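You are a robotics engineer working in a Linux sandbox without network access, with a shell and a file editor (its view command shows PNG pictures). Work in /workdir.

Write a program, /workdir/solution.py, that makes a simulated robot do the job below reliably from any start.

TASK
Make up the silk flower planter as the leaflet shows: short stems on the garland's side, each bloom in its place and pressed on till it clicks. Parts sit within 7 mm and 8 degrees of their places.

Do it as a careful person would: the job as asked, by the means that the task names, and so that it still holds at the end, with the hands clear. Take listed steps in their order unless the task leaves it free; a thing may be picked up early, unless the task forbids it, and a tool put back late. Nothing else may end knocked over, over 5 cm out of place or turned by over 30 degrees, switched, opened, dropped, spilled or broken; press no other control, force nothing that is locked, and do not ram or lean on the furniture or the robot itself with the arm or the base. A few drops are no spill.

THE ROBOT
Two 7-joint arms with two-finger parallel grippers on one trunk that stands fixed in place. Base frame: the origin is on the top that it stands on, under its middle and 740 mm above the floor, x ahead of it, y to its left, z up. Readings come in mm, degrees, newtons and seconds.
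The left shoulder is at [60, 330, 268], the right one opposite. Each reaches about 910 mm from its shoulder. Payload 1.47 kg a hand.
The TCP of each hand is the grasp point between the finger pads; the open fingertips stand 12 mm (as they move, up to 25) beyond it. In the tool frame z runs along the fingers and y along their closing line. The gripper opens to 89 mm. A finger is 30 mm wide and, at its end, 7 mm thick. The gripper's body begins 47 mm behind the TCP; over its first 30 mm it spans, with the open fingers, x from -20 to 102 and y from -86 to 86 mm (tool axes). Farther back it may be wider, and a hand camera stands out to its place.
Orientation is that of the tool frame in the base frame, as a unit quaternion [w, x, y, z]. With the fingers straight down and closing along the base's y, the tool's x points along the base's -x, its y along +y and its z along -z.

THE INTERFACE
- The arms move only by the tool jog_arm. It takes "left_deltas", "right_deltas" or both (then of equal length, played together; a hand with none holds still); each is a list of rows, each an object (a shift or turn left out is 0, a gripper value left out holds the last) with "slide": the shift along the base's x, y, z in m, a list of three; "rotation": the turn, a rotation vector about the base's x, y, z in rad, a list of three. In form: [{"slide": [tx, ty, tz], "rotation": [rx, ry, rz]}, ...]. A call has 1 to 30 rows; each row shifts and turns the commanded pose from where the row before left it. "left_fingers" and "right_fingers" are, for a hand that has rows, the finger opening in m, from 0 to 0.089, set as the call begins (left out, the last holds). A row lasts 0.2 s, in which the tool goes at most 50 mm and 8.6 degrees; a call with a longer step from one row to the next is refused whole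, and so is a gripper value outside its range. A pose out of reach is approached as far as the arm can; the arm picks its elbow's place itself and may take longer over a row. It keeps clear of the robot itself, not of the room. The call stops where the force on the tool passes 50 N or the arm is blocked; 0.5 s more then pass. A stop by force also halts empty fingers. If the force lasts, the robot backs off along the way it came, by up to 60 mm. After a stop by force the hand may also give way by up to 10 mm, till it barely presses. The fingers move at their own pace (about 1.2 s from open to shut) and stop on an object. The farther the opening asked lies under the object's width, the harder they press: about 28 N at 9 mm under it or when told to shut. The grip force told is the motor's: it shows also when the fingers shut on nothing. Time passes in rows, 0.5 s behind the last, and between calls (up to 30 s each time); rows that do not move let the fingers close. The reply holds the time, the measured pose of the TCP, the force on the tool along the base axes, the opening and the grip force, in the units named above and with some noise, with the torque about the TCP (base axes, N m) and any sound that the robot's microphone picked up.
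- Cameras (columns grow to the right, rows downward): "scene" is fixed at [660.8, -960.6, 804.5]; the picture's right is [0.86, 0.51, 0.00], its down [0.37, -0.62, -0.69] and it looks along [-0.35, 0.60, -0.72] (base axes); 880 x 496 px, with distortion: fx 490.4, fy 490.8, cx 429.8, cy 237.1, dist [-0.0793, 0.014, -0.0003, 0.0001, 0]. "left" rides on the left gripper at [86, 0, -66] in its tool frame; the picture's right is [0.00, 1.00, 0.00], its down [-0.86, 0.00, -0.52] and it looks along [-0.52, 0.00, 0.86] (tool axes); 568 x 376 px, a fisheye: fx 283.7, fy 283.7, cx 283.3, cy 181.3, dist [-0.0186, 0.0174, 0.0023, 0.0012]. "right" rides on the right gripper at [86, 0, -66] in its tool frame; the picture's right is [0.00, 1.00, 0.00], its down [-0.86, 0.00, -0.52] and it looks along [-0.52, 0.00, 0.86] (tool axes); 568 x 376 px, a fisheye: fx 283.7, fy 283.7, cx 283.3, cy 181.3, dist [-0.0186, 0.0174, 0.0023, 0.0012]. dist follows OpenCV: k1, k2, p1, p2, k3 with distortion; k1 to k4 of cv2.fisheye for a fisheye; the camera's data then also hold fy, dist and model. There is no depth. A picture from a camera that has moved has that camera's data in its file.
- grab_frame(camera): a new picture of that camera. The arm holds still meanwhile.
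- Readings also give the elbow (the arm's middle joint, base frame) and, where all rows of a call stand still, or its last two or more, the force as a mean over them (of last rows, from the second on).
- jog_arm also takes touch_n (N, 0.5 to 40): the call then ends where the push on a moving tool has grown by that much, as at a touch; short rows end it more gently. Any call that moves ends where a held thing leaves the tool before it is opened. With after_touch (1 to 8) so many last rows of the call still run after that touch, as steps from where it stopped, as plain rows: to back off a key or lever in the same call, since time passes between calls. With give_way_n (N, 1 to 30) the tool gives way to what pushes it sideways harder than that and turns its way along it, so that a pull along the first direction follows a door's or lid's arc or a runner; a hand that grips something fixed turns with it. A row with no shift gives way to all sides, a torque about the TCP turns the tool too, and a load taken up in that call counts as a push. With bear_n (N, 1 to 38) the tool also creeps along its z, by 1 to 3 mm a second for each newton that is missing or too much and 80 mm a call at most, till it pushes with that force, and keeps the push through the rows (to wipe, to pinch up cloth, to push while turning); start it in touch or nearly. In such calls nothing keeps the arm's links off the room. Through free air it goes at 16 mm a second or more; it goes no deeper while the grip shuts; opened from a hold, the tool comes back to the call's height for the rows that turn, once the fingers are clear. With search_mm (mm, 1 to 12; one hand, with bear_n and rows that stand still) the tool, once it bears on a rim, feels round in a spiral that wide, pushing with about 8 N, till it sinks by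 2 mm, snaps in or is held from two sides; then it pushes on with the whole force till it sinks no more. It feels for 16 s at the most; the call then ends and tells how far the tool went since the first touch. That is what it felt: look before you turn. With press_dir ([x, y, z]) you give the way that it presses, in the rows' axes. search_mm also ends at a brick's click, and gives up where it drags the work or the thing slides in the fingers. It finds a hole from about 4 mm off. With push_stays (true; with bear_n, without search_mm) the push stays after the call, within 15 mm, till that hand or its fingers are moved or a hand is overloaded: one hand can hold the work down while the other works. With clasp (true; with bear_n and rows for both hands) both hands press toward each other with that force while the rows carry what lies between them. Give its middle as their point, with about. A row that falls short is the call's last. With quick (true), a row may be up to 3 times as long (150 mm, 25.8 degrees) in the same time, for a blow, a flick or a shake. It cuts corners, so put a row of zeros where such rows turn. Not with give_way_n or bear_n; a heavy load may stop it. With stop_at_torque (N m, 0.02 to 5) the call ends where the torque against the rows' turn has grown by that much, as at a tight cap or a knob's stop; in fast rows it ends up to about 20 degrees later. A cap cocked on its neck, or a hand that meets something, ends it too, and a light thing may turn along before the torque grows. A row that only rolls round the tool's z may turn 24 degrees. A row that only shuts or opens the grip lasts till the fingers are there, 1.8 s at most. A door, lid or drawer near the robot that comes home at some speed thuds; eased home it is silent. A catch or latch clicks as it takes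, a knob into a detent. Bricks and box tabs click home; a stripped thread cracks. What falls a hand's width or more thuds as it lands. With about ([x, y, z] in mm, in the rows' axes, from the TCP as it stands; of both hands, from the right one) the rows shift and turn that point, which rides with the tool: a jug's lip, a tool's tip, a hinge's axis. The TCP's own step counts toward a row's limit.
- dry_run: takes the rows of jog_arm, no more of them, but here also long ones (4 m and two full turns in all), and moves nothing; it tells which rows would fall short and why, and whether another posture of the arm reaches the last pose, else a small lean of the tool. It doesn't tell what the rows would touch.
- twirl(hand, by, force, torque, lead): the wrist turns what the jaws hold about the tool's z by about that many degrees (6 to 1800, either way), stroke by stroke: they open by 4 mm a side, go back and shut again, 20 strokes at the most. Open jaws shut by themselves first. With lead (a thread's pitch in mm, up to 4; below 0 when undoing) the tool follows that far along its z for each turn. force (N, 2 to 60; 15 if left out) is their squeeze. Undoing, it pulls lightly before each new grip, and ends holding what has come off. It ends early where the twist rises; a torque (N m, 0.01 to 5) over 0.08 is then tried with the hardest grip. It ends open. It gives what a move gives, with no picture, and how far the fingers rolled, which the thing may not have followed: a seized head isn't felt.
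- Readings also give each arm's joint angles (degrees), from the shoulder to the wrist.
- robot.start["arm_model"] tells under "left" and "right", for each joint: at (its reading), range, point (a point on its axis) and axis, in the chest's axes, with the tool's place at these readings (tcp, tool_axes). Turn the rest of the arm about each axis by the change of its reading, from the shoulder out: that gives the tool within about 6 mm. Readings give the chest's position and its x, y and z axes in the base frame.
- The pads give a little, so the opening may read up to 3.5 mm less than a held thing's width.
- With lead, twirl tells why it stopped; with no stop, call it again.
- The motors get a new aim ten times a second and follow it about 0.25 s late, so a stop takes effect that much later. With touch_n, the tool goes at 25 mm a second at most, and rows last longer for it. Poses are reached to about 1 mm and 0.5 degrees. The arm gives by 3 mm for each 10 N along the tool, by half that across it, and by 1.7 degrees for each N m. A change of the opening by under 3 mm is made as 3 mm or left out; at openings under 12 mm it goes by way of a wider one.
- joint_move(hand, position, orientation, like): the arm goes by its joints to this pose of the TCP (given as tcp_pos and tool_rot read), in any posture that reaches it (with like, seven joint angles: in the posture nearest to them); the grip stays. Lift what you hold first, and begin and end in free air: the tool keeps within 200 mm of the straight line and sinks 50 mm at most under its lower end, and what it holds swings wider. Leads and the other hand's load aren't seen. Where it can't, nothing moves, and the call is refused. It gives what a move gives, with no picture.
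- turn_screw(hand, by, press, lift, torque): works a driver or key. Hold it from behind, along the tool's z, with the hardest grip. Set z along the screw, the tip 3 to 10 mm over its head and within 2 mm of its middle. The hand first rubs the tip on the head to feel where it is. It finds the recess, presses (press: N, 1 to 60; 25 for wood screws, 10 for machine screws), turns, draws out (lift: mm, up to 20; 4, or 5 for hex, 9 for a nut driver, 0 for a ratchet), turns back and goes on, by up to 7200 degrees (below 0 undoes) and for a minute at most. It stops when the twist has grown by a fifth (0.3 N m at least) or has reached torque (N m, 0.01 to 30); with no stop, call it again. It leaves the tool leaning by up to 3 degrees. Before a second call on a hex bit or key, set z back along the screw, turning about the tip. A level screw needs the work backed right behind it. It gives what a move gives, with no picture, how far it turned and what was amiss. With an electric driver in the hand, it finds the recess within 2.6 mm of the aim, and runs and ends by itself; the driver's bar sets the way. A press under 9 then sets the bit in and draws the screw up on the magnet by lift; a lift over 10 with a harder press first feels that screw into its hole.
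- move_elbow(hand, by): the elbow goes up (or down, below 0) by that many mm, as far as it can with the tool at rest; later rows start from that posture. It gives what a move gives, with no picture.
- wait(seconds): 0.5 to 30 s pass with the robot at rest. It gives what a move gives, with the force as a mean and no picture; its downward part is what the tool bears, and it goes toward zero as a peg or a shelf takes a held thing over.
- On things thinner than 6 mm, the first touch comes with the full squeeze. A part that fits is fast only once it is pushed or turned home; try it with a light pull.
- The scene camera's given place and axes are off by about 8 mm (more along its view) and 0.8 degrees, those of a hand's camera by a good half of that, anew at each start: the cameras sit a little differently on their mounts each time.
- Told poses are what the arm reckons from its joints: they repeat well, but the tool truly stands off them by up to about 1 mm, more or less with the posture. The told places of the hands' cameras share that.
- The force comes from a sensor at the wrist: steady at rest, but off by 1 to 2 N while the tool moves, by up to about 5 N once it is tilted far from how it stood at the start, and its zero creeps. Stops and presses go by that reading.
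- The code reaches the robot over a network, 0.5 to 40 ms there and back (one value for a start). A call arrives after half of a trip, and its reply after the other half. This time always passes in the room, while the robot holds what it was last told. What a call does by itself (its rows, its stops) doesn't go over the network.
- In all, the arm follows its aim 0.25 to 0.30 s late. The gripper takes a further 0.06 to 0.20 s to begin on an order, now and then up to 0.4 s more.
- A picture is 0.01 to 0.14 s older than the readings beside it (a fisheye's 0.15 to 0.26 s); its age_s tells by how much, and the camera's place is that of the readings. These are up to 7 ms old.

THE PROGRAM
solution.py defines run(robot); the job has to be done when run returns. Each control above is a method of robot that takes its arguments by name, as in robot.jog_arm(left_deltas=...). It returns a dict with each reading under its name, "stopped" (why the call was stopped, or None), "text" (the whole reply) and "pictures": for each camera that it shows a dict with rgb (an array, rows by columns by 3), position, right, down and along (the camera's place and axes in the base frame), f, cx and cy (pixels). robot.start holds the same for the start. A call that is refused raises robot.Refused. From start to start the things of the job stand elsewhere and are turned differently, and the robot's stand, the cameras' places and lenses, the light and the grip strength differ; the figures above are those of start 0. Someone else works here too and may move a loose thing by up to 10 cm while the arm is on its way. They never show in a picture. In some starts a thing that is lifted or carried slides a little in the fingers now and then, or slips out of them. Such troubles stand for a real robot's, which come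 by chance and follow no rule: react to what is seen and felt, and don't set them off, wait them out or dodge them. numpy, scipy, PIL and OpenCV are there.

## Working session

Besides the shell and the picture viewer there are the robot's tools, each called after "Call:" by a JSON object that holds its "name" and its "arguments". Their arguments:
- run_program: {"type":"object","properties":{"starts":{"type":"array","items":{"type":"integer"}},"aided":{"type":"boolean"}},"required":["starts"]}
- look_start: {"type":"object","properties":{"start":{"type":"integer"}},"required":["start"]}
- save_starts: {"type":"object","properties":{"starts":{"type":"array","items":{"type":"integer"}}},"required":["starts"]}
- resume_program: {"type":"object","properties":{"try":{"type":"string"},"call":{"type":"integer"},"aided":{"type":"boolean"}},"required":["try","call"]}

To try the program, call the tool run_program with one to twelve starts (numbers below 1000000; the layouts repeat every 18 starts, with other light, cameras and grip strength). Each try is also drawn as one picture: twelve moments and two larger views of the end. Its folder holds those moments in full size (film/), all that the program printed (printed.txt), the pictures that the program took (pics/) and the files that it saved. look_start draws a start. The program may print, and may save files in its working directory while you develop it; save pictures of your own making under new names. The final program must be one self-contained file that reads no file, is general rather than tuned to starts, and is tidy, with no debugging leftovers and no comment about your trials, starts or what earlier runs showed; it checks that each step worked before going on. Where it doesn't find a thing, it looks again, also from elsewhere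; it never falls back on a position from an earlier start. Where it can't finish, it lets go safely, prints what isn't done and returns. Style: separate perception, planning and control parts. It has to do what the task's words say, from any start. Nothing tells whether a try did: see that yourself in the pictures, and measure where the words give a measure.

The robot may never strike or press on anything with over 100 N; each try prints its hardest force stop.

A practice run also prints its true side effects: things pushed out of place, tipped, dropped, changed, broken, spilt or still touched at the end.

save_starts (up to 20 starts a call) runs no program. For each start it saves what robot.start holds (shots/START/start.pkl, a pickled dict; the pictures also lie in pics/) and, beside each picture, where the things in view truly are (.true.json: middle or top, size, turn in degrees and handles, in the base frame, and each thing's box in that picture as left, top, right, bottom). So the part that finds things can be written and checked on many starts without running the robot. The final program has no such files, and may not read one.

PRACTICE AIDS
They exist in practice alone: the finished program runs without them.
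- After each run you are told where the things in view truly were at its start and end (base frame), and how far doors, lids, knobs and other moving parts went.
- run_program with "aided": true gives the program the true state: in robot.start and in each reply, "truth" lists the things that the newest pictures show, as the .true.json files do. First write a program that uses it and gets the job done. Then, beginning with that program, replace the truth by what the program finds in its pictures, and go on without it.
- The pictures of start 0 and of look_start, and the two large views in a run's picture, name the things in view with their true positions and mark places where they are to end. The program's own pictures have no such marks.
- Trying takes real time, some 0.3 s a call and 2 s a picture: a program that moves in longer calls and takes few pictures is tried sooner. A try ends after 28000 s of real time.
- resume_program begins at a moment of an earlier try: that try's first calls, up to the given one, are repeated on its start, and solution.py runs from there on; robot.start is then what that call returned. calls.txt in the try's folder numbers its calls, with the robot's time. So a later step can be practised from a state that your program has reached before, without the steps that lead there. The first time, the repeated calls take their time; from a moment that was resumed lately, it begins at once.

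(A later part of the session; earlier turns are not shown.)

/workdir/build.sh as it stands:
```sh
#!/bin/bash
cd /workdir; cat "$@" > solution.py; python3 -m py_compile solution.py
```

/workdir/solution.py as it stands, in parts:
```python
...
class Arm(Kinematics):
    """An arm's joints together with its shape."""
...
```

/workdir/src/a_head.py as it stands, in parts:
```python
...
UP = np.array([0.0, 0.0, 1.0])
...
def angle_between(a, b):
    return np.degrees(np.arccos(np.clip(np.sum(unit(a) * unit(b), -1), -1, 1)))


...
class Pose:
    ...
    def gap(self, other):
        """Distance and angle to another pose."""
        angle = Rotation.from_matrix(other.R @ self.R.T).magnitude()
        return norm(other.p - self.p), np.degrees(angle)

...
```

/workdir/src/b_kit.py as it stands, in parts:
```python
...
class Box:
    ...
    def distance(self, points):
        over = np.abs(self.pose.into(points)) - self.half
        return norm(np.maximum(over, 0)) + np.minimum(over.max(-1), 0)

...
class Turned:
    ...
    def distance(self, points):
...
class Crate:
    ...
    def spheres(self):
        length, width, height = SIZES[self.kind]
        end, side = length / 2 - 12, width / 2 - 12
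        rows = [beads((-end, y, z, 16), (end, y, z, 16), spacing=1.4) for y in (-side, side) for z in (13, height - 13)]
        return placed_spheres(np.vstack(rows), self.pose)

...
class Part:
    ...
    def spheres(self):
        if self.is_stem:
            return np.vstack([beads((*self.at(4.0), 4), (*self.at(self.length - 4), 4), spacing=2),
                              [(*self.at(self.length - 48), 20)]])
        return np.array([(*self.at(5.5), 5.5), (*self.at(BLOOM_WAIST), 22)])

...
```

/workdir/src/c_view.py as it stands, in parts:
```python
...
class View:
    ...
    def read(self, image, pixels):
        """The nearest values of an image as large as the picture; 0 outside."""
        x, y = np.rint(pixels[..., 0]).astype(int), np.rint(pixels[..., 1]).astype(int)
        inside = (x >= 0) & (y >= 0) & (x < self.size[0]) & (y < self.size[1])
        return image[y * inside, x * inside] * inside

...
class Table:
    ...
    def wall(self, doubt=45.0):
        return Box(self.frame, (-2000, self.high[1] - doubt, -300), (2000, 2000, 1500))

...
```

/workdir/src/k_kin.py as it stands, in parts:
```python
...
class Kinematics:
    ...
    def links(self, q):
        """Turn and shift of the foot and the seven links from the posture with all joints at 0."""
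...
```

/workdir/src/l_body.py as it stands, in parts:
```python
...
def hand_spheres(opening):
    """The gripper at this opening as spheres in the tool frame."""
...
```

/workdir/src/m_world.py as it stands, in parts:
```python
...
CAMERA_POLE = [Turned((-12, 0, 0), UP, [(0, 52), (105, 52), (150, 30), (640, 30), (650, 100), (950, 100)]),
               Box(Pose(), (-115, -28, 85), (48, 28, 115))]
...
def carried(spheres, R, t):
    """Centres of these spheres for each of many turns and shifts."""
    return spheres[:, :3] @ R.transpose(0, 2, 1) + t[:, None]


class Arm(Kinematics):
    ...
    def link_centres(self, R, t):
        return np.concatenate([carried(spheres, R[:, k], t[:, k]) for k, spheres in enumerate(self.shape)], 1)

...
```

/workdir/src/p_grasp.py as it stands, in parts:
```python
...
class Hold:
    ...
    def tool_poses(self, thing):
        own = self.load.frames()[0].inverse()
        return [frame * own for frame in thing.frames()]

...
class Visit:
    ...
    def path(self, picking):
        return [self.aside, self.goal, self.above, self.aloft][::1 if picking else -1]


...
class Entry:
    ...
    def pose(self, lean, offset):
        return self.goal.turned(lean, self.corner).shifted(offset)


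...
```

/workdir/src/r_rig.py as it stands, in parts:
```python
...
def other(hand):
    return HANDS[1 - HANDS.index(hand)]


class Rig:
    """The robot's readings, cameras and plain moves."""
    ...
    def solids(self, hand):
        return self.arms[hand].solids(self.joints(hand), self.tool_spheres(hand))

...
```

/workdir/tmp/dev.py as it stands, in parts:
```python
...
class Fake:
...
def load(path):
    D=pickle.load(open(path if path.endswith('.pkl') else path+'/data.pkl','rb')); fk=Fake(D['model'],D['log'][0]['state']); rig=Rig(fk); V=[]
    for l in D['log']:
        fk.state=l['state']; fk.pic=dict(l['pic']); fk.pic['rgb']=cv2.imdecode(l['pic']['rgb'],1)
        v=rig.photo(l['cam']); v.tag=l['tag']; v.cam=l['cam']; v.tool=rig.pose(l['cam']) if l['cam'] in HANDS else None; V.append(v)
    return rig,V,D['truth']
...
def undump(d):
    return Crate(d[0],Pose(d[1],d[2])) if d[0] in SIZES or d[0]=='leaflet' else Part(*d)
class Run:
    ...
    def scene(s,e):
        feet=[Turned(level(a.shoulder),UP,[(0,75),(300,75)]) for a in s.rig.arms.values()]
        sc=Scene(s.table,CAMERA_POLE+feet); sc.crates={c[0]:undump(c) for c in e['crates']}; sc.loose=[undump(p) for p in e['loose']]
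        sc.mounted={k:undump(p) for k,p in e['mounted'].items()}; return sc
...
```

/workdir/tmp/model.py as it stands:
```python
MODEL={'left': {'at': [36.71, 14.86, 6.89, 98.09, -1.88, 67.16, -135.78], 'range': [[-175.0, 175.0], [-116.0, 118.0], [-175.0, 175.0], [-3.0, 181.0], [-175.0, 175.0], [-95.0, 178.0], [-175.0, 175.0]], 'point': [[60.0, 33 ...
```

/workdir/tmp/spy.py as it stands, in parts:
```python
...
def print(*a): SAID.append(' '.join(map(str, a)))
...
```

```bash
cd /workdir && cat > tmp/q.py <<'EOF'
exec(open('/workdir/tmp/dev.py').read())
np.set_printoptions(suppress=True,precision=0,linewidth=220)
A=[]
for r in sorted(glob.glob('runs/018_*')):
    D=pickle.load(open(r+'/data.pkl','rb')); fk=Fake(D['model'],D['log'][0]['state']); rig=Rig(fk)
    for m in D['moves']:
        a=rig.arms[m['hand']]; m['q0']=np.array(m['q'][m['hand']]); m['q1']=np.array(m['like']); m['P0']=a.pose(m['q0']); m['P1']=a.pose(m['q1']); m['run']=r[-1]; A.append(m)
def show(L):
    for m in L: print(m['run'],m['n'],m['hand'][0],'ok' if m['ok'] else 'NO',m['q0'],'->',m['q1'],m['P0'].p,m['P1'].p,'ang',round(m['P0'].gap(m['P1'])[1]),m['load'] and m['load'][0])
print('q6 low'); show([m for m in A if m['ok'] and (m['q0'][5]*m['q1'][5]<0 or abs(m['q1'][5])<22)])
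print('roll'); show([m for m in A if m['ok'] and m['load'] and abs(m['q0'][6]-m['q1'][6])>95][:25])
print('high'); show([m for m in A if m['ok'] and (m['P1'].p[2]>720 or m['q1'][1]<-45)])
EOF
python3 tmp/q.py
```

```text
q6 low
0 202 r ok [ 57. -43.  12. 172.  -8.  30. -91.] -> [ 51. -24.  -1. 168. -80.  -9. -19.] [210. -56. 157.] [195.   7. 152.] ang 27 None
0 211 r ok [  23.  -41.  -16.  158. -125.  -47.   61.] -> [ -6. -37.  -6. 144. -77. -15.  54.] [ 249. -103.  298.] [ 511. -290.  480.] ang 71 long
0 212 r ok [ -7. -36.  -5. 142. -83. -16.  59.] -> [-33. -32.   4. 135. -51.  12.  53.] [ 511. -290.  481.] [ 503. -550.  499.] ang 51 long
0 241 r ok [ 39. -41.   3. 155. -54.  41. -24.] -> [  29.  -31.    3.  155. -106.   -2.    1.] [ 403. -145.  306.] [368. -50. 256.] ang 38 None
0 255 r ok [  16.  -14.   -3.  152. -152.  -66.   37.] -> [   9.  -17.   -0.  145. -100.  -17.    9.] [ 151. -185.  191.] [ 468. -127.  258.] ang 68 short
0 259 r ok [   3.  -13.    9.  102. -105.  -27.   98.] -> [  0.  -4.  14. 106. -96.  -8. 107.] [523. -47. 607.] [624. -72. 510.] ang 27 short
0 260 r ok [  3.  -4.  11. 106. -94.  -8. 106.] -> [  4.   7.  12. 132. -57.  31.  97.] [625. -72. 510.] [ 563. -231.  131.] ang 65 short
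1 212 r ok [ 82. -54.  10. 168. -12.  74. -36.] -> [ 55. -45.   4. 162. -64.  20.   3.] [ 125. -155.  167.] [278.   2. 305.] ang 56 None
1 213 r ok [ 55. -45.   4. 162. -63.  20.   3.] -> [  28.  -36.   -1.  156. -116.  -35.   43.] [278.   1. 305.] [244. -31. 278.] ang 28 None
1 225 r ok [ -7. -27.  15. 114. -95. -31.  70.] -> [ 16. -15.  15. 113. -84. -14.  81.] [463. -56. 612.] [454.  82. 557.] ang 27 long
1 226 r ok [ 18. -15.  14. 114. -82. -13.  78.] -> [ 39.  -3.  16. 113. -74.   4.  92.] [453.  82. 557.] [368. 222. 446.] ang 25 long
3 353 l ok [-15.  16.  12. 114.  12.  47.  42.] -> [ -6.  14.   3. 131. -25.  14.  37.] [595. 332. 138.] [597. 349.  98.] ang 46 None
roll
0 406 l ok [ 68.  47.   3.  47.  15.  75. 149.] -> [77. 51. -2. 53. 11. 89. -7.] [ 250. -368.  265.] [ 170. -292.  149.] ang 160 short
3 173 l ok [-12.  10.  -3. 123. -19.  80. 156.] -> [  1.  -9.  -1. 125. -15.  80.  61.] [376. 489. 132.] [418. 385. 237.] ang 104 long
3 174 l ok [ -2.  -9.   2. 125. -14.  80.  60.] -> [ 14. -29.   2. 126. -10.  81. -35.] [417. 385. 237.] [398. 280. 340.] ang 107 long
9 77 l ok [53. 50.  3. 53. -2. 77. 12.] -> [ 74.  52.   0.  44.  -4.  73. -88.] [ 457. -227.  165.] [ 269. -373.  219.] ang 121 holder
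9 159 l ok [  61.   30.   19.   84.  -27.   58. -150.] -> [64. 35. 10. 75. -9. 62. -9.] [ 273. -293.  211.] [ 288. -302.  201.] ang 155 holder
9 160 l ok [65. 35.  9. 75. -9. 62. -9.] -> [ 68.  41.   0.  66.   8.  66. 132.] [ 289. -302.  201.] [ 290. -322.  205.] ang 152 holder
high
0 5 l ok [  44.  -13.    5.   80.   -1.   79. -137.] -> [  55.  -38.    0.   74.    0.   77. -137.] [369. -26. 607.] [207. 120. 831.] ang 35 None
0 79 r ok [-22. -30.   1. 145.   8.  73. -35.] -> [  -9.  -47.   -7.  159.   -5.   56. -111.] [ 334. -401.  218.] [ 341. -406.  219.] ang 91 holder
0 95 r ok [-18. -32.  -2. 161.  -2.  51. -66.] -> [ 20. -46.   5. 172. -29.  63. -64.] [ 323. -425.  142.] [ 283. -343.  141.] ang 62 None
0 98 r ok [ 20. -46.   5. 172. -30.  63. -64.] -> [ 38. -47.   2. 123. -15.  44. -64.] [ 283. -343.  141.] [372. -97. 604.] ang 72 None
0 99 r ok [ 38. -47.   2. 123. -14.  44. -64.] -> [ 56. -48.   0.  75.   0.  25. -64.] [372. -99. 604.] [  92. -281. 1054.] ang 74 None
0 100 l ok [  55.  -38.    0.   74.   -0.   76. -137.] -> [ 61.  -5.   1.  60.  -4.  75. -80.] [207. 120. 830.] [ 305. -109.  721.] ang 54 None
0 112 l ok [75. 26. -5. 48. -1. 67. 32.] -> [72. -9. -2. 62. -1. 61. 32.] [ 291. -331.  534.] [ 233. -128.  798.] ang 26 None
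0 113 l ok [73. -9. -3. 63. -1. 61. 32.] -> [ 70. -44.   0.  77.   0.  56.  32.] [ 233. -128.  797.] [127. 145. 925.] ang 26 None
0 196 r ok [ 90. -45.   1. 168.   7.  76. -12.] -> [120. -58.   8. 170. -12.  77. -34.] [  35. -180.  134.] [  18. -160.  168.] ang 67 None
0 200 r ok [121. -58.   6. 170. -14.  78. -33.] -> [ 89. -50.   9. 171. -10.  53. -62.] [  18. -160.  168.] [ 81. -84. 155.] ang 7 None
0 237 r ok [ 26. -40.   4. 151.  -3.  87. -41.] -> [ 52. -54.   2. 171.   4.  75. -51.] [ 237. -250.  216.] [ 145. -199.  138.] ang 33 None
0 368 r ok [ -7. -30.  -4. 149.  -3.  74. -62.] -> [  19.  -61.  -27.  160.  -21.   67. -133.] [ 310. -385.  192.] [ 320. -367.  231.] ang 92 short
0 371 r ok [  19.  -60.  -26.  160.  -20.   67. -133.] -> [ 23. -46.   4. 159. -43.  81. -67.] [ 320. -367.  231.] [ 319. -380.  253.] ang 57 short
0 383 r ok [ 16. -14.   3. 139. -22.  88. -39.] -> [ 30. -47.  -2. 166. -44.  68. -62.] [ 321. -337.  200.] [ 330. -337.  200.] ang 51 None
0 387 r ok [ 46. -44.  -0. 130. -21.  61. -62.] -> [ 64. -42.   0.  94.   0.  55. -62.] [ 362. -112.  462.] [203. -35. 790.] ang 51 None
1 3 l ok [  27.   10.   15.   84.   -3.   86. -138.] -> [  48.  -38.    0.   74.    0.   77. -138.] [463.  -5. 353.] [231. 140. 831.] ang 68 None
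1 131 r ok [ 18. -32.   4. 146.   2.  78. -77.] -> [  40.  -52.  -20.  160.  -10.   62. -141.] [ 299. -233.  219.] [ 309. -223.  219.] ang 77 holder
1 152 r ok [ 10. -45.  -0. 131.  16.  58.  58.] -> [ 48. -48.   0.  92.   0.  51.  58.] [ 418. -217.  465.] [ 230. -138.  855.] ang 58 None
1 164 l ok [ 67.   2.  -6.  72.   1.  62. 134.] -> [ 56. -33.   0.  75.   0.  49. 134.] [ 351. -191.  605.] [227.  81. 925.] ang 46 None
1 208 r ok [ 60. -41.  -3. 166.   4.  74. -10.] -> [ 83. -54.   8. 168. -12.  74. -36.] [ 128. -181.  133.] [ 125. -155.  168.] ang 67 None
1 212 r ok [ 82. -54.  10. 168. -12.  74. -36.] -> [ 55. -45.   4. 162. -64.  20.   3.] [ 125. -155.  167.] [278.   2. 305.] ang 56 None
1 445 r ok [ -8. -39.  14. 138.   7.  74. 118.] -> [-20. -48.  17. 157.  15.  58. 114.] [ 372. -286.  314.] [ 360. -333.  231.] ang 11 short
1 462 r ok [-31.  -9.  -9. 156.  44.  64.  34.] -> [-28. -53.  -2. 170.  43.  56.  77.] [ 334. -384.  103.] [ 342. -362.  201.] ang 29 None
1 486 r ok [ 25. -26.   8. 145. -23.  58. 121.] -> [  3. -52.  13. 152.   2.  70. 127.] [ 397. -199.  229.] [ 325. -268.  274.] ang 42 short
1 487 r ok [  3. -52.  13. 152.   2.  70. 127.] -> [ -3. -62.  17. 163.  13.  67. 129.] [ 325. -268.  274.] [ 301. -273.  232.] ang 13 short
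1 494 r ok [ 12. -36.   4. 153.   4.  75.  66.] -> [-21. -46.  11. 161.  33.  84.  60.] [ 282. -255.  192.] [ 260. -254.  195.] ang 41 short
1 495 r ok [-21. -46.  11. 161.  33.  84.  61.] -> [-45. -53.  17. 169.  55.  89.  54.] [ 260. -254.  196.] [ 292. -261.  197.] ang 29 short
1 504 r ok [-52. -27.  14. 171.  50.  71.  32.] -> [-30. -58.   2. 171.  43.  72.  66.] [ 275. -324.  103.] [ 304. -303.  201.] ang 12 None
1 530 r ok [ 33. -42.   2. 158.  12.  72.  -8.] -> [ 47. -47.  -2. 156.  -4.  71. -34.] [ 227. -167.  191.] [ 239. -164.  220.] ang 46 short
1 531 r ok [ 46. -47.  -1. 156.  -3.  71. -35.] -> [ 57. -51.  -4. 158. -15.  68. -53.] [ 239. -164.  220.] [ 250. -154.  231.] ang 32 short
1 622 r ok [25. -1.  4. 75.  5. 82. 19.] -> [ 52. -42.   0.  66.   0.  79.  19.] [506. -57. 538.] [ 167. -195.  882.] ang 56 None
3 5 r ok [  40.  -13.    6.   78.   -1.   82. -138.] -> [  52.  -38.    0.   74.    0.   77. -138.] [372.   7. 619.] [ 219. -130.  831.] ang 35 None
3 39 l ok [ 37. -32.  -3. 127.  -3.  76.  -8.] -> [  2. -46.  -7. 135.   1.  86. -45.] [357. 141. 356.] [325. 346. 355.] ang 3 None
3 40 l ok [  3. -46.  -7. 135.   1.  86. -45.] -> [-32. -60. -10. 142.   4.  96. -82.] [325. 345. 355.] [211. 439. 341.] ang 6 None
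3 101 l ok [  6. -37.  -1. 130.  16.  51.  52.] -> [ 40. -45.   0.  99.   0.  41.  52.] [473. 252. 441.] [300. 129. 833.] ang 58 None
3 114 r ok [57.  5.  4. 68. -2. 73. 54.] -> [ 56. -31.   0.  74.   0.  71.  54.] [347. 180. 565.] [242. -61. 820.] ang 33 None
3 115 l ok [ 38. -45.   0.  99.   2.  41.  51.] -> [  1. -50.   7. 136.  13.  55.  81.] [301. 129. 832.] [414. 240. 455.] ang 72 None
3 116 l ok [ -0. -50.   8. 136.  14.  55.  81.] -> [-37. -55.  15. 172.  25.  70. 112.] [415. 241. 454.] [249. 366. 136.] ang 85 None
3 119 l ok [-37. -55.  14. 172.  25.  69. 112.] -> [-25. -54.  11. 172.   9.  67.  -6.] [250. 366. 135.] [237. 377. 132.] ang 135 None
3 120 l ok [-24. -54.  10. 173.   8.  67.  -6.] -> [ -13.  -54.    7.  173.   -6.   65. -125.] [237. 378. 132.] [242. 392. 136.] ang 135 None
3 124 l ok [ -13.  -54.    8.  173.   -6.   65. -126.] -> [  15.  -54.  -23.  164.  -17.   75. -131.] [241. 392. 136.] [260. 360. 174.] ang 24 None
3 125 l ok [  16.  -54.  -23.  164.  -17.   75. -131.] -> [  44.  -55.  -53.  154.  -28.   85. -136.] [259. 359. 174.] [263. 362. 161.] ang 22 None
3 126 l ok [  43.  -54.  -52.  155.  -27.   84. -137.] -> [  73.  -55.  -83.  145.  -39.   94. -142.] [264. 362. 161.] [253. 383.  98.] ang 24 None
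3 325 l ok [ -4. -26.   2. 140.   2.  79.  65.] -> [-21. -54.   5. 164.  22.  56. 101.] [344. 332. 231.] [342. 362. 223.] ang 66 short
3 341 l ok [-20. -37.   2. 155.  21.  67.  84.] -> [-10. -61.   1. 172.  16.  47. 126.] [335. 350. 202.] [345. 340. 212.] ang 36 None
3 365 l ok [ 18. -36.  -0. 153.   0.  75.  62.] -> [ -3. -59.  -5. 165.  15.  64.  89.] [281. 259. 192.] [310. 303. 223.] ang 62 short
3 380 l ok [-13. -21.  -4. 144.  22.  88.  41.] -> [-35. -45.  -9. 170.  44.  75.  52.] [294. 306. 202.] [298. 324. 187.] ang 53 None
3 650 l ok [-31. -36.  -1. 148.  36.  84.  63.] -> [-44. -58.   2. 165.  52.  75.  76.] [337. 335. 263.] [341. 356. 273.] ang 34 purple
3 651 l ok [-45. -58.   2. 164.  53.  75.  76.] -> [-43. -54.   4. 172.  57.  67.  68.] [342. 357. 273.] [341. 356. 213.] ang 0 purple
3 654 l ok [-43. -54.   4. 172.  57.  67.  67.] -> [-40. -53.  -2. 160.  46.  69.  85.] [341. 356. 214.] [350. 390. 280.] ang 8 purple
3 655 l ok [-39. -53.  -2. 160.  45.  69.  85.] -> [-29. -54.  -0. 161.  39.  72.  88.] [351. 389. 280.] [333. 332. 259.] ang 15 purple
3 676 l ok [-31. -55.  -2. 166.  38.  68.  83.] -> [-29. -53.  -1. 151.  22.  82.   6.] [322. 347. 225.] [302. 367. 292.] ang 91 None
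3 677 l ok [-28. -54.  -2. 151.  21.  81.   6.] -> [-28. -52.   1. 135.   6.  95. -72.] [302. 368. 292.] [267. 403. 365.] ang 85 None
9 4 l ok [  30.   10.   12.   89.   -2.   81. -138.] -> [  40.  -23.    0.   53.    0.   71. -138.] [462. -10. 324.] [283. 143. 921.] ang 79 None
9 52 r ok [ 30. -12. -12. 110.  -0.  82. -88.] -> [ 53. -47.   0.  84.   0.  53. -88.] [ 459. -204.  346.] [ 184. -166.  907.] ang 95 None
9 92 l ok [ 26. -42.  -0. 168.   0.  51.  -1.] -> [ 32. -48.  -1. 134.   0.  88. -14.] [289. 220. 137.] [279. 198. 365.] ang 19 None
9 132 r ok [ 10. -40.   0. 105.  -6.  76. 116.] -> [ 41. -47.   0.  82.   0.  62. 116.] [ 399. -288.  597.] [ 218. -193.  877.] ang 56 None
9 174 l ok [ 68.   0.   1.  71.   4.  69. 131.] -> [ 70. -41.   0.  68.   0.  82. 131.] [ 243. -208.  604.] [123. 152. 856.] ang 32 None
9 175 r ok [ 41. -47.   0.  82.  -0.  62. 116.] -> [ 64. -45.  -6. 128. -18.  74.  44.] [ 218. -192.  877.] [295. -90. 442.] ang 107 None
9 179 r ok [ 84. -43. -10. 173. -34.  85. -29.] -> [ 56. -52.   2. 157. -17. 101.   5.] [ 197. -263.  127.] [ 184. -274.  231.] ang 67 None
9 180 r ok [ 54. -52.   3. 157. -16. 101.   4.] -> [ 13. -57.  11. 164.   6.  89.  72.] [ 184. -274.  232.] [ 186. -273.  186.] ang 105 None
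9 181 r ok [ 13. -58.  12. 164.   6.  89.  72.] -> [-28. -62.  20. 170.  28.  78. 140.] [ 185. -273.  186.] [ 244. -312.  156.] ang 112 None
9 189 r ok [-11. -30.   3. 148.   4.  75.  12.] -> [ -7. -61.   4. 166.   3.  73.  17.] [ 311. -355.  196.] [ 265. -342.  198.] ang 16 None
9 192 r ok [ -7. -61.   4. 166.   3.  73.  17.] -> [ -12.  -53.    2.  162.    4.   71. -109.] [ 266. -342.  199.] [ 278. -358.  198.] ang 120 None
9 195 r ok [ -11.  -53.    2.  162.    4.   72. -109.] -> [-14. -52.   8. 161.   6.  72.  12.] [ 277. -358.  198.] [ 281. -349.  199.] ang 120 None
9 196 r ok [-14. -52.   8. 161.   6.  72.  11.] -> [-16. -51.  13. 161.   9.  72. 132.] [ 281. -348.  200.] [ 285. -339.  198.] ang 120 None
9 256 r ok [ 19. -31.  -1. 141.  -6.  78.  77.] -> [ -3. -57.  -3. 157.  10.  77.  46.] [ 336. -258.  245.] [ 286. -309.  252.] ang 22 long
9 257 r ok [ -3. -57.  -2. 157.  10.  77.  45.] -> [ -3. -57.  -3. 166.  10.  67.  44.] [ 286. -308.  253.] [ 286. -309.  192.] ang 0 long
9 260 r ok [ -3. -57.  -2. 166.  11.  67.  44.] -> [  6. -50.   3. 162. -10.  72. -11.] [ 287. -308.  192.] [ 278. -338.  192.] ang 78 long
9 298 r ok [ 61. -12.   7. 105. -23.  67. 132.] -> [ 63. -35.   0.  83.   0.  70. 133.] [310. 102. 436.] [212. -31. 769.] ang 47 None
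```

```bash
cd /workdir && sed -n '252,275p' runs/018_start0/calls.txt | cut -c1-220; cat tmp/model.py | cut -c1-200; sed -n '1,200p' runs/018_start0/log.txt | grep -n "\[25[0-9]" | cut -c1-200
```

```text
252 387.0 s jog_arm
253 389.0 s jog_arm
254 392.1 s jog_arm
255 393.5 s joint_move
256 395.5 s joint_move
257 398.1 s joint_move
258 399.4 s joint_move
259 401.6 s joint_move
260 403.1 s joint_move
261 405.8 s joint_move
262 409.8 s jog_arm
263 410.8 s wait
264 410.8 s grab_frame
265 413.7 s jog_arm
266 414.9 s jog_arm
267 418.0 s jog_arm
268 419.0 s wait
269 419.1 s grab_frame
270 420.5 s joint_move
271 421.9 s joint_move
272 423.7 s jog_arm
273 424.7 s wait
274 424.7 s grab_frame
275 426.7 s joint_move
MODEL={'left': {'at': [36.71, 14.86, 6.89, 98.09, -1.88, 67.16, -135.78], 'range': [[-175.0, 175.0], [-116.0, 118.0], [-175.0, 175.0], [-3.0, 181.0], [-175.0, 175.0], [-95.0, 178.0], [-175.0, 175.0]],
61:[251  386s c 41]    jog 9 [ 150.4 -185.4   31.6] F [-0.9  2.2  1.4] w 25.9 0.1  
62:[252  387s c 41]    jog 1 [ 150.4 -185.4   31.6] F [-1.   2.3  1.4] w 7.9 27.7  
63:[254  392s c 41] picked right short [ 163.7 -196.2   16.6] -> [ 380.5 -335.4   87.2] mount True cost 0+33+40 open 26 w 7.9
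64:[255  394s c 41] REFUSED joint_move it found no way there; nothing moved [ 21. -18.   5. 158. -77. -16.  11.] [  16.1  -14.1   -3.2  151.5 -152.1  -66.2   37.1]
65:[256  396s c 41] REFUSED joint_move it found no way there; nothing moved [  1. -20.   2. 139. -48.  32. -20.] [   7.8  -16.9    0.5  144.9 -101.6  -17.3   10.6]
66:[256  396s c 42] REFUSED joint_move it found no way there; nothing moved [  1. -18.   2. 125. -49.  45. -18.] [   7.8  -16.9    0.5  144.9 -101.6  -17.3   10.6]
67:[256  396s c 42] REFUSED joint_move it found no way there; nothing moved [ 20. -12.  12. 134. -38.  27.  23.] [   7.8  -16.9    0.5  144.9 -101.6  -17.3   10.6]
68:[256  396s c 42] TROUBLE the right arm finds no free way ['run', 'advance', 'plant_stem', 'inspect', 'travel']
69:[256  396s c 42] REFUSED joint_move it found no way there; nothing moved [ 16.   7.   0. 132. -56.  29.  96.] [   7.8  -16.9    0.5  144.9 -101.6  -17.3   10.6]
70:[256  396s c 42] TROUBLE the right arm finds no free way ['recover', 'set_down', 'bring', 'travel']
71:[256  396s c 42] REFUSED joint_move it found no way there; nothing moved [ 19.  -5.  -7. 139. -77.   5.  52.] [   7.8  -16.9    0.5  144.9 -101.6  -17.3   10.6]
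72:[256  396s c 42] REFUSED joint_move it found no way there; nothing moved [  6.  -8.   4. 127. -97. -11.  58.] [   7.8  -16.9    0.5  144.9 -101.6  -17.3   10.6]
73:[258  399s c 42] REFUSED joint_move it found no way there; nothing moved [   1.   -5.   10.  114. -100.  -12.   83.] [ -28.5  -17.3   34.4   95.7 -146.9  -52.9   72.1]
74:[259  402s c 43] REFUSED joint_move it found no way there; nothing moved [ 17.  -3.  -3. 117. -79.   0.  96.] [   2.8  -13.4    8.7  101.5 -104.6  -27.4   98.2]
75:[259  402s c 43] TROUBLE the right arm finds no free way ['recover', 'set_down', 'bring', 'travel']
```

```bash
cd /workdir && cp solution.py tmp/solution_018.py && cat > tmp/exp1.py <<'EOF'


def run(robot):
    np.set_printoptions(suppress=True, precision=0, linewidth=200)
    robot.start['arm_model'] = MODEL
    S = dict(robot.start)
    arm = Arm('right', MODEL['right'], S['chest position'])
    cur = [np.array(S['right_joint angles'])]
    def go(q, like=True):
        P = arm.pose(q)
        try:
            d = robot.joint_move(hand='right', position=P.p.tolist(), orientation=np.roll(Rotation.from_matrix(P.R).as_quat(), 1).tolist(), **({'like': list(map(float, q))} if like else {}))
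        except robot.Refused as e:
            return 'NO'
        cur[0] = np.array(d['right_joint angles'])
        return 'ok%d' % np.abs(cur[0] - q).max()
    q0 = cur[0].copy(); print(q0)
    print('same', go(q0))
    for goal in ([1, -20, 2, 139, -48, 32, -20], [19, -5, -7, 139, -77, 5, 52], [6, -8, 4, 127, -97, -11, 58]):
        out = []
        for s in (1, 1, 0.8, 0.6, 0.4, 0.2):
            r = go(q0 + s * (np.array(goal) - q0)); out.append((s, r))
            if r != 'NO': out.append('back ' + go(q0))
        print(goal, out)
    for j in range(7):
        out = []
        for dq in (-20, 20):
            q = q0.copy(); q[j] += dq
            if j in (1, 3) and dq > 0: q[j] -= 12
            r = go(q); out.append(r)
            if r != 'NO': out.append('back ' + go(q0))
        print(j + 1, out)
EOF
./build.sh src/*.py tmp/model.py tmp/exp1.py
```

```text
(no output)
```

Call:
{"name": "resume_program", "arguments": {"try": "018_start0", "call": 256, "aided": true}}

```text
start 0: the program ran to its end; ended at 449 s after 56 calls; force stops 0; side effects: sf stem0 is still touched; picture: runs/019_start0/film.png
truly, at the start (base frame, mm): garland planter middle [323.0, -425.0, 26.0], turned -132.0 degrees; stem holder middle [441.0, -217.0, 31.0], turned 149.0 degrees; short stem middle [164.0, -197.0, 12.0], turned -41.0 degrees; long stem middle [217.0, 60.0, 11.0], turned -24.0 degrees; short stem middle [182.0, -128.0, 66.0], turned -45.0 degrees; long stem middle [61.0, -202.0, 11.0], turned -40.0 degrees; short stem middle [269.0, -274.0, 12.0], turned -155.0 degrees; long stem middle [311.0, -34.0, 11.0], turned -87.0 degrees; silk bloom middle [551.0, -592.0, 20.0], turned -121.0 degrees; silk bloom middle [494.0, -547.0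, 20.0], turned 102.0 degrees; silk bloom middle [702.0, -412.0, 20.0], turned -176.0 degrees; silk bloom middle [631.0, -378.0, 20.0], turned -142.0 degrees; silk bloom middle [531.0, -377.0, 30.0], turned -38.0 degrees; silk bloom middle [663.0, -575.0, 20.0], turned -35.0 degrees; planter leaflet middle [550.0, -11.0, 133.0], turned -45.0 degrees; stem block middle [202.0, -103.0, 18.0], turned -45.0 degrees
truly, at the end (base frame, mm): garland planter middle [323.0, -425.0, 26.0], turned -132.0 degrees; stem holder middle [322.0, -424.0, 39.0], turned 48.0 degrees; short stem middle [482.0, -147.0, 250.0], turned -27.0 degrees; long stem middle [316.0, -448.0, 115.0], turned 149.0 degrees; short stem middle [182.0, -128.0, 66.0], turned -45.0 degrees; long stem middle [260.0, -510.0, 115.0], turned 147.0 degrees; short stem middle [269.0, -274.0, 12.0], turned -155.0 degrees; long stem middle [372.0, -387.0, 115.0], turned 167.0 degrees; silk bloom middle [551.0, -592.0, 20.0], turned -121.0 degrees; silk bloom middle [494.0, -547.0, 20.0], turned 102.0 degrees; silk bloom middle [702.0, -412.0, 20.0], turned -176.0 degrees; silk bloom middle [631.0, -378.0, 20.0], turned -142.0 degrees; silk bloom middle [531.0, -377.0, 30.0], turned -38.0 degrees; silk bloom middle [663.0, -575.0, 20.0], turned -35.0 degrees; planter leaflet middle [550.0, -11.0, 133.0], turned -45.0 degrees; stem block middle [202.0, -103.0, 18.0], turned -45.0 degrees
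[  9. -17.  -1. 146. -99. -17.   8.]
same ok0
[1, -20, 2, 139, -48, 32, -20] [(1, 'NO'), (1, 'NO'), (0.8, 'NO'), (0.6, 'NO'), (0.4, 'ok0'), 'back ok3', (0.2, 'ok3'), 'back ok3']
[19, -5, -7, 139, -77, 5, 52] [(1, 'NO'), (1, 'NO'), (0.8, 'NO'), (0.6, 'ok1'), 'back ok0', (0.4, 'ok1'), 'back ok1', (0.2, 'ok1'), 'back ok2']
[6, -8, 4, 127, -97, -11, 58] [(1, 'NO'), (1, 'NO'), (0.8, 'ok5'), 'back ok2', (0.6, 'ok6'), 'back ok1', (0.4, 'ok3'), 'back ok0', (0.2, 'ok2'), 'back ok0']
1 ['ok3', 'back ok1', 'ok1', 'back ok0']
2 ['ok2', 'back ok2', 'ok2', 'back ok2']
3 ['ok2', 'back ok3', 'ok0', 'back ok2']
4 ['ok3', 'back ok2', 'ok2', 'back ok3']
5 ['ok2', 'back ok1', 'ok1', 'back ok1']
6 ['ok0', 'back ok1', 'ok0', 'back ok0']
7 ['ok0', 'back ok3', 'ok2', 'back ok1']
```

```bash
cd /workdir && cat > tmp/q.py <<'EOF'
exec(open('/workdir/tmp/dev.py').read())
np.set_printoptions(suppress=True,precision=0,linewidth=220)
rows=[];A=[]
for r in sorted(glob.glob('runs/018_*')):
    R_=Run(os.path.basename(r)); rig=R_.rig
    for m in R_.D['moves']:
        ev=[e for e in R_.E if e['n']<=m['n']]
        if not ev: continue
        sc=R_.scene(ev[-1])
        a=rig.arms[m['hand']]; o=rig.arms[other(m['hand'])]; q0=np.array(m['q'][m['hand']]); q1=np.array(m['like'])
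        Q=np.linspace(q0,q1,21); R,t=a.links(Q); p,tR=a.tool_poses(R,t)
        hs=hand_spheres(min(m['width'],89)); L=a.link_centres(R,t); H=carried(hs,tR,p)
        oth=o.solids(np.array(m['q'][o.hand]),hand_spheres(88))
        def gap(sol,C,rad):
            return min(np.min(s.distance(C.reshape(-1,3))-np.broadcast_to(rad,C.shape[:-1]).ravel()) for s in sol)
        mv=a.link_of>=2
        f=[min(gap(oth,L[:,mv],a.link_radii[mv]),gap(oth,H[:,::4],hs[::4,3])), min(gap(CAMERA_POLE,L[:,mv],a.link_radii[mv]),gap(CAMERA_POLE,H[:,::4],hs[::4,3])), gap([sc.table.wall(0)],H[:,::4],hs[::4,3]), gap(sc.crates['leaflet'].solids(),H[:,::4],hs[::4,3]) if 'leaflet' in sc.crates else 999]
        axes = np.einsum("nkij,kj->nki", R[:, :7], a.axes); points = np.einsum("nkij,kj->nki", R[:, :7], a.points) + t[:, :7]
        J=np.concatenate([np.cross(axes, p[:, None] - points) / 1000, axes], 2)
        f.append(1000*np.linalg.svd(J,compute_uv=False)[:,-1].min())
        if m['load']:
            ld=undump(m['load']); ls=ld.spheres(); C=carried(ls,tR,p)
            f+= [gap([sc.table.wall(0)],C,ls[:,3]), min(np.min(cdist(C[k],L[k])-ls[:,3:]-a.link_radii) for k in range(21))]
            up0=tR[0].T@UP; tilt=angle_between(tR@up0,UP); f+=[tilt.max(),tilt[-1]]
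            z=(C[...,2]-ls[:,3]).min(1); f+=[min(z[0],z[-1])-z.min()]
        else: f+=[np.nan]*5
        A.append((r[-1],m['n'],m['ok'],bool(m['load']),np.array(f)))
print('other pole wall leaflet sigma | loadwall loadown tiltmax tiltend loadsink')
for x in A:
    if not x[2]: print(x[0],x[1],x[4])
for ld in (False,True):
    F=np.array([x[4] for x in A if x[2] and x[3]==ld]); print(ld,len(F)); print(np.percentile(F,[0,2,10,50,90,100],axis=0))
EOF
python3 tmp/q.py
```

```text
other pole wall leaflet sigma | loadwall loadown tiltmax tiltend loadsink
0 211 [398. 172. 376. 229.  16. 315. 120.  11.  10.   0.]
0 212 [447. 157. 391. 310.  20. 345. 120.  31.  31.   0.]
0 212 [448. 167. 391. 310.  19. 345. 120.  17.  17.   0.]
0 255 [356. 155. 316. 107.  20. 298.  96.  34.  34.   5.]
0 256 [447. 172. 299. 125.   4. 278. 113.  12.  12.   0.]
0 256 [447. 172. 292. 125.   6. 271. 113.  13.  10.   0.]
0 256 [447. 170. 241.  77.   2. 217. 113.  30.  30.   0.]
0 256 [447. 172. 279.  72.   4. 256. 113.  51.  51.   0.]
0 256 [447. 172. 277.  78.   3. 255. 113.  35.  35.   0.]
0 256 [447. 172. 224.  95.   4. 198. 113.  37.  37.   0.]
0 258 [364. 142. 184. 140.   3. 161. 113.  57.  57.   0.]
0 259 [409. 172. 171. 117.   1. 153. 113.  30.  30.   0.]
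0 406 [ 86.  83. 556. 401.  52. 619. 123.  31.  30.   4.]
0 406 [109.  90. 539. 399.  53. 564. 123.  33.  32.   0.]
0 406 [109.  76. 539. 401.  43. 564. 123.  29.  27.   0.]
0 407 [ 23.  57. 600. 373.  53. 585. 123.  14.   6.   0.]
0 417 [ 31.  73. 187. 236. 143.  nan  nan  nan  nan  nan]
1 222 [433. 172. 335. 175.   8. 274. 117.  11.  10.   0.]
1 222 [432. 172. 305. 174.   9. 247. 117.  24.  24.   0.]
1 224 [296. 129. 274. 264.  29. 223. 117.  40.  40.   0.]
1 225 [291. 151. 255. 265.  25. 210. 117.  34.  34.   0.]
1 225 [291. 139. 157. 141.  11. 101. 117.  41.  41.   0.]
3 751 [ 25.  51. 334. 354. 151.  nan  nan  nan  nan  nan]
9 80 [ 92.  82. 521. 394.  47. 524. 148.  27.  27.   2.]
9 153 [140. 126. 466. 328.  52. 397. 149.  21.  18.   1.]
9 153 [136. 117. 466. 339.  52. 426. 149.  22.  21.   0.]
False 437
[[ 14.  25. 116.  37.   4.  nan  nan  nan  nan  nan]
 [ 43.  29. 188.  52.  36.  nan  nan  nan  nan  nan]
 [131.  45. 236.  82. 100.  nan  nan  nan  nan  nan]
 [314. 158. 333. 183. 158.  nan  nan  nan  nan  nan]
 [435. 174. 533. 348. 191.  nan  nan  nan  nan  nan]
 [477. 212. 694. 578. 203.  nan  nan  nan  nan  nan]]
True 206
[[ 23.  27. 126.  48.   3.  75.  36.   0.   0.   0.]
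 [ 62.  67. 150.  80.  20. 125.  96.   0.   0.   0.]
 [188. 105. 278. 110.  61. 266. 108.   3.   3.   0.]
 [398. 172. 429. 258. 167. 475. 119.  17.  17.   0.]
 [446. 175. 569. 351. 197. 582. 142.  37.  37.   2.]
 [471. 195. 689. 473. 203. 728. 154.  77.  77.  16.]]
```

```bash
cd /workdir && cat > tmp/q.py <<'EOF'
exec(open('/workdir/tmp/dev.py').read()); exec(open('/workdir/tmp/model.py').read())
np.set_printoptions(suppress=True,precision=0,linewidth=220)
a=Arm('right',MODEL['right'],[0,0,268])
def sig(Q):
    R,t=a.links(Q); p,tR=a.tool_poses(R,t)
    axes = np.einsum("nkij,kj->nki", R[:, :7], a.axes); points = np.einsum("nkij,kj->nki", R[:, :7], a.points) + t[:, :7]
    J=np.concatenate([np.cross(axes, p[:, None] - points) / 1000, axes], 2)
    return 1000*np.linalg.svd(J,compute_uv=False)[:,-1]
for q2,q4 in ((-17,145),(10,110),(-50,165)):
  print(q2,q4)
  for q6 in (-60,-40,-20,0,20,40,60):
    print(q6,sig(np.array([[0,q2,0,q4,q5,q6,0] for q5 in range(0,181,20)],float)))
print([ (q4,int(sig(np.array([[0,45,0,q4,0,80,0]],float))[0])) for q4 in range(20,80,5)])
EOF
python3 tmp/q.py; cat tmp/lay.py
```

```text
-17 145
-60 [145. 143. 139. 137. 140. 150. 165. 184. 200. 201.]
-40 [108. 104.  96.  90.  90.  96. 110. 131. 153. 164.]
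-20 [73. 67. 54. 40. 31. 34. 46. 64. 82. 91.]
0 [90. 81. 63. 46. 36. 35. 44. 58. 71. 77.]
20 [172. 154. 128. 109.  99.  98. 103. 112. 121. 125.]
40 [203. 199. 183. 166. 156. 153. 156. 162. 168. 171.]
60 [201. 200. 197. 192. 188. 188. 191. 195. 199. 201.]
10 110
-60 [179. 165. 149. 137. 132. 133. 141. 154. 167. 173.]
-40 [126. 119. 106.  95.  90.  92. 102. 119. 141. 161.]
-20 [59. 54. 44. 34. 28. 29. 37. 50. 63. 69.]
0 [62. 60. 54. 49. 46. 45. 47. 51. 55. 58.]
20 [153. 144. 132. 124. 119. 118. 120. 124. 130. 133.]
40 [172. 172. 172. 172. 172. 172. 173. 175. 176. 177.]
60 [171. 172. 176. 180. 184. 186. 186. 183. 180. 179.]
-50 165
-60 [120. 114. 105. 102. 107. 116. 126. 133. 138. 143.]
-40 [120. 108.  90.  76.  72.  80.  98. 117. 132. 141.]
-20 [133. 112.  84.  55.  31.  36.  64.  94. 117. 128.]
0 [143. 125.  95.  61.  29.  27.  55.  85. 109. 119.]
20 [145. 136. 114.  88.  70.  68.  81. 100. 117. 124.]
40 [145. 140. 128. 114. 105. 104. 111. 122. 133. 139.]
60 [144. 142. 136. 129. 126. 128. 132. 136. 139. 141.]
[(20, 6), (25, 4), (30, 15), (35, 26), (40, 37), (45, 48), (50, 59), (55, 69), (60, 80), (65, 90), (70, 100), (75, 110)]
import json,glob,numpy as np
def truth(k):
    T=[]
    for s in (k,k+18):
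        for f in glob.glob(f'/workdir/shots/{s}/pics/*.true.json'):
            d=json.load(open(f)); d=d if isinstance(d,list) else d.get('things',d)
            for t in d:
                if not any(u['name']==t['name'] and np.linalg.norm(np.array(u['centre'])-t['centre'])<6 for u in T): T.append(t)
    return T
if __name__=='__main__':
    print(open(glob.glob('/workdir/shots/0/pics/*scene.true.json')[0]).read()[:900])
    for k in range(18):
        T=truth(k); from collections import Counter
        print(k,dict(Counter(t['name'] for t in T)))
```

```bash
cd /workdir && ls -lt tmp/*.py | head -30; grep -l "lay" tmp/*.py; ls shots | tr '\n' ' '
```

```text
-rw-r--r-- 1 agent agent    766 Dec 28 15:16 tmp/q.py
-rw-r--r-- 1 agent agent   1327 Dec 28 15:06 tmp/exp1.py
-rw-r--r-- 1 agent agent 127855 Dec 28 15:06 tmp/solution_018.py
-rw-r--r-- 1 agent agent   7502 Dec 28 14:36 tmp/spy.py
-rw-r--r-- 1 agent agent    494 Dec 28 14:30 tmp/ed.py
-rw-r--r-- 1 agent agent   5901 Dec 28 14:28 tmp/dev.py
-rw-r--r-- 1 agent agent    580 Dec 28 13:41 tmp/t11.py
-rw-r--r-- 1 agent agent    621 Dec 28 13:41 tmp/t10.py
-rw-r--r-- 1 agent agent   1416 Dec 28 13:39 tmp/t6.py
-rw-r--r-- 1 agent agent   1414 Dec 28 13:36 tmp/t9.py
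-rw-r--r-- 1 agent agent   3970 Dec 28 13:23 tmp/p1.py
-rw-r--r-- 1 agent agent    854 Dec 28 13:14 tmp/t8.py
-rw-r--r-- 1 agent agent    631 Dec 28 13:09 tmp/lay.py
-rw-r--r-- 1 agent agent    654 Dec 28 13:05 tmp/t7.py
-rw-r--r-- 1 agent agent    487 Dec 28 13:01 tmp/t5.py
-rw-r--r-- 1 agent agent   1222 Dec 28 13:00 tmp/t4.py
-rw-r--r-- 1 agent agent   1339 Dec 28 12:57 tmp/t3.py
-rw-r--r-- 1 agent agent   5123 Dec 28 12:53 tmp/col1.py
-rw-r--r-- 1 agent agent    331 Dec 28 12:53 tmp/t2.py
-rw-r--r-- 1 agent agent    402 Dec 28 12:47 tmp/t1.py
-rw-r--r-- 1 agent agent   1801 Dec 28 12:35 tmp/e2f.py
-rw-r--r-- 1 agent agent    903 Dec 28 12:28 tmp/e2e.py
-rw-r--r-- 1 agent agent   1189 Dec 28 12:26 tmp/e2d.py
-rw-r--r-- 1 agent agent   1458 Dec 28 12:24 tmp/model.py
-rw-r--r-- 1 agent agent   1027 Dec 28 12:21 tmp/e2c.py
-rw-r--r-- 1 agent agent   2570 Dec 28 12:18 tmp/e2b.py
-rw-r--r-- 1 agent agent   3976 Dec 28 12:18 tmp/e2.py
-rw-r--r-- 1 agent agent   2146 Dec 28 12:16 tmp/ov.py
-rw-r--r-- 1 agent agent    677 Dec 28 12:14 tmp/g.py
-rw-r--r-- 1 agent agent   1564 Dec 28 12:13 tmp/e1.py
tmp/dev.py
tmp/p1.py
tmp/t7.py
tmp/t8.py
0 1 10 11 12 13 14 15 16 17 18 19 2 20 21 22 23 24 25 26 27 28 29 3 30 31 32 33 34 35 4 5 6 7 8 9 
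```

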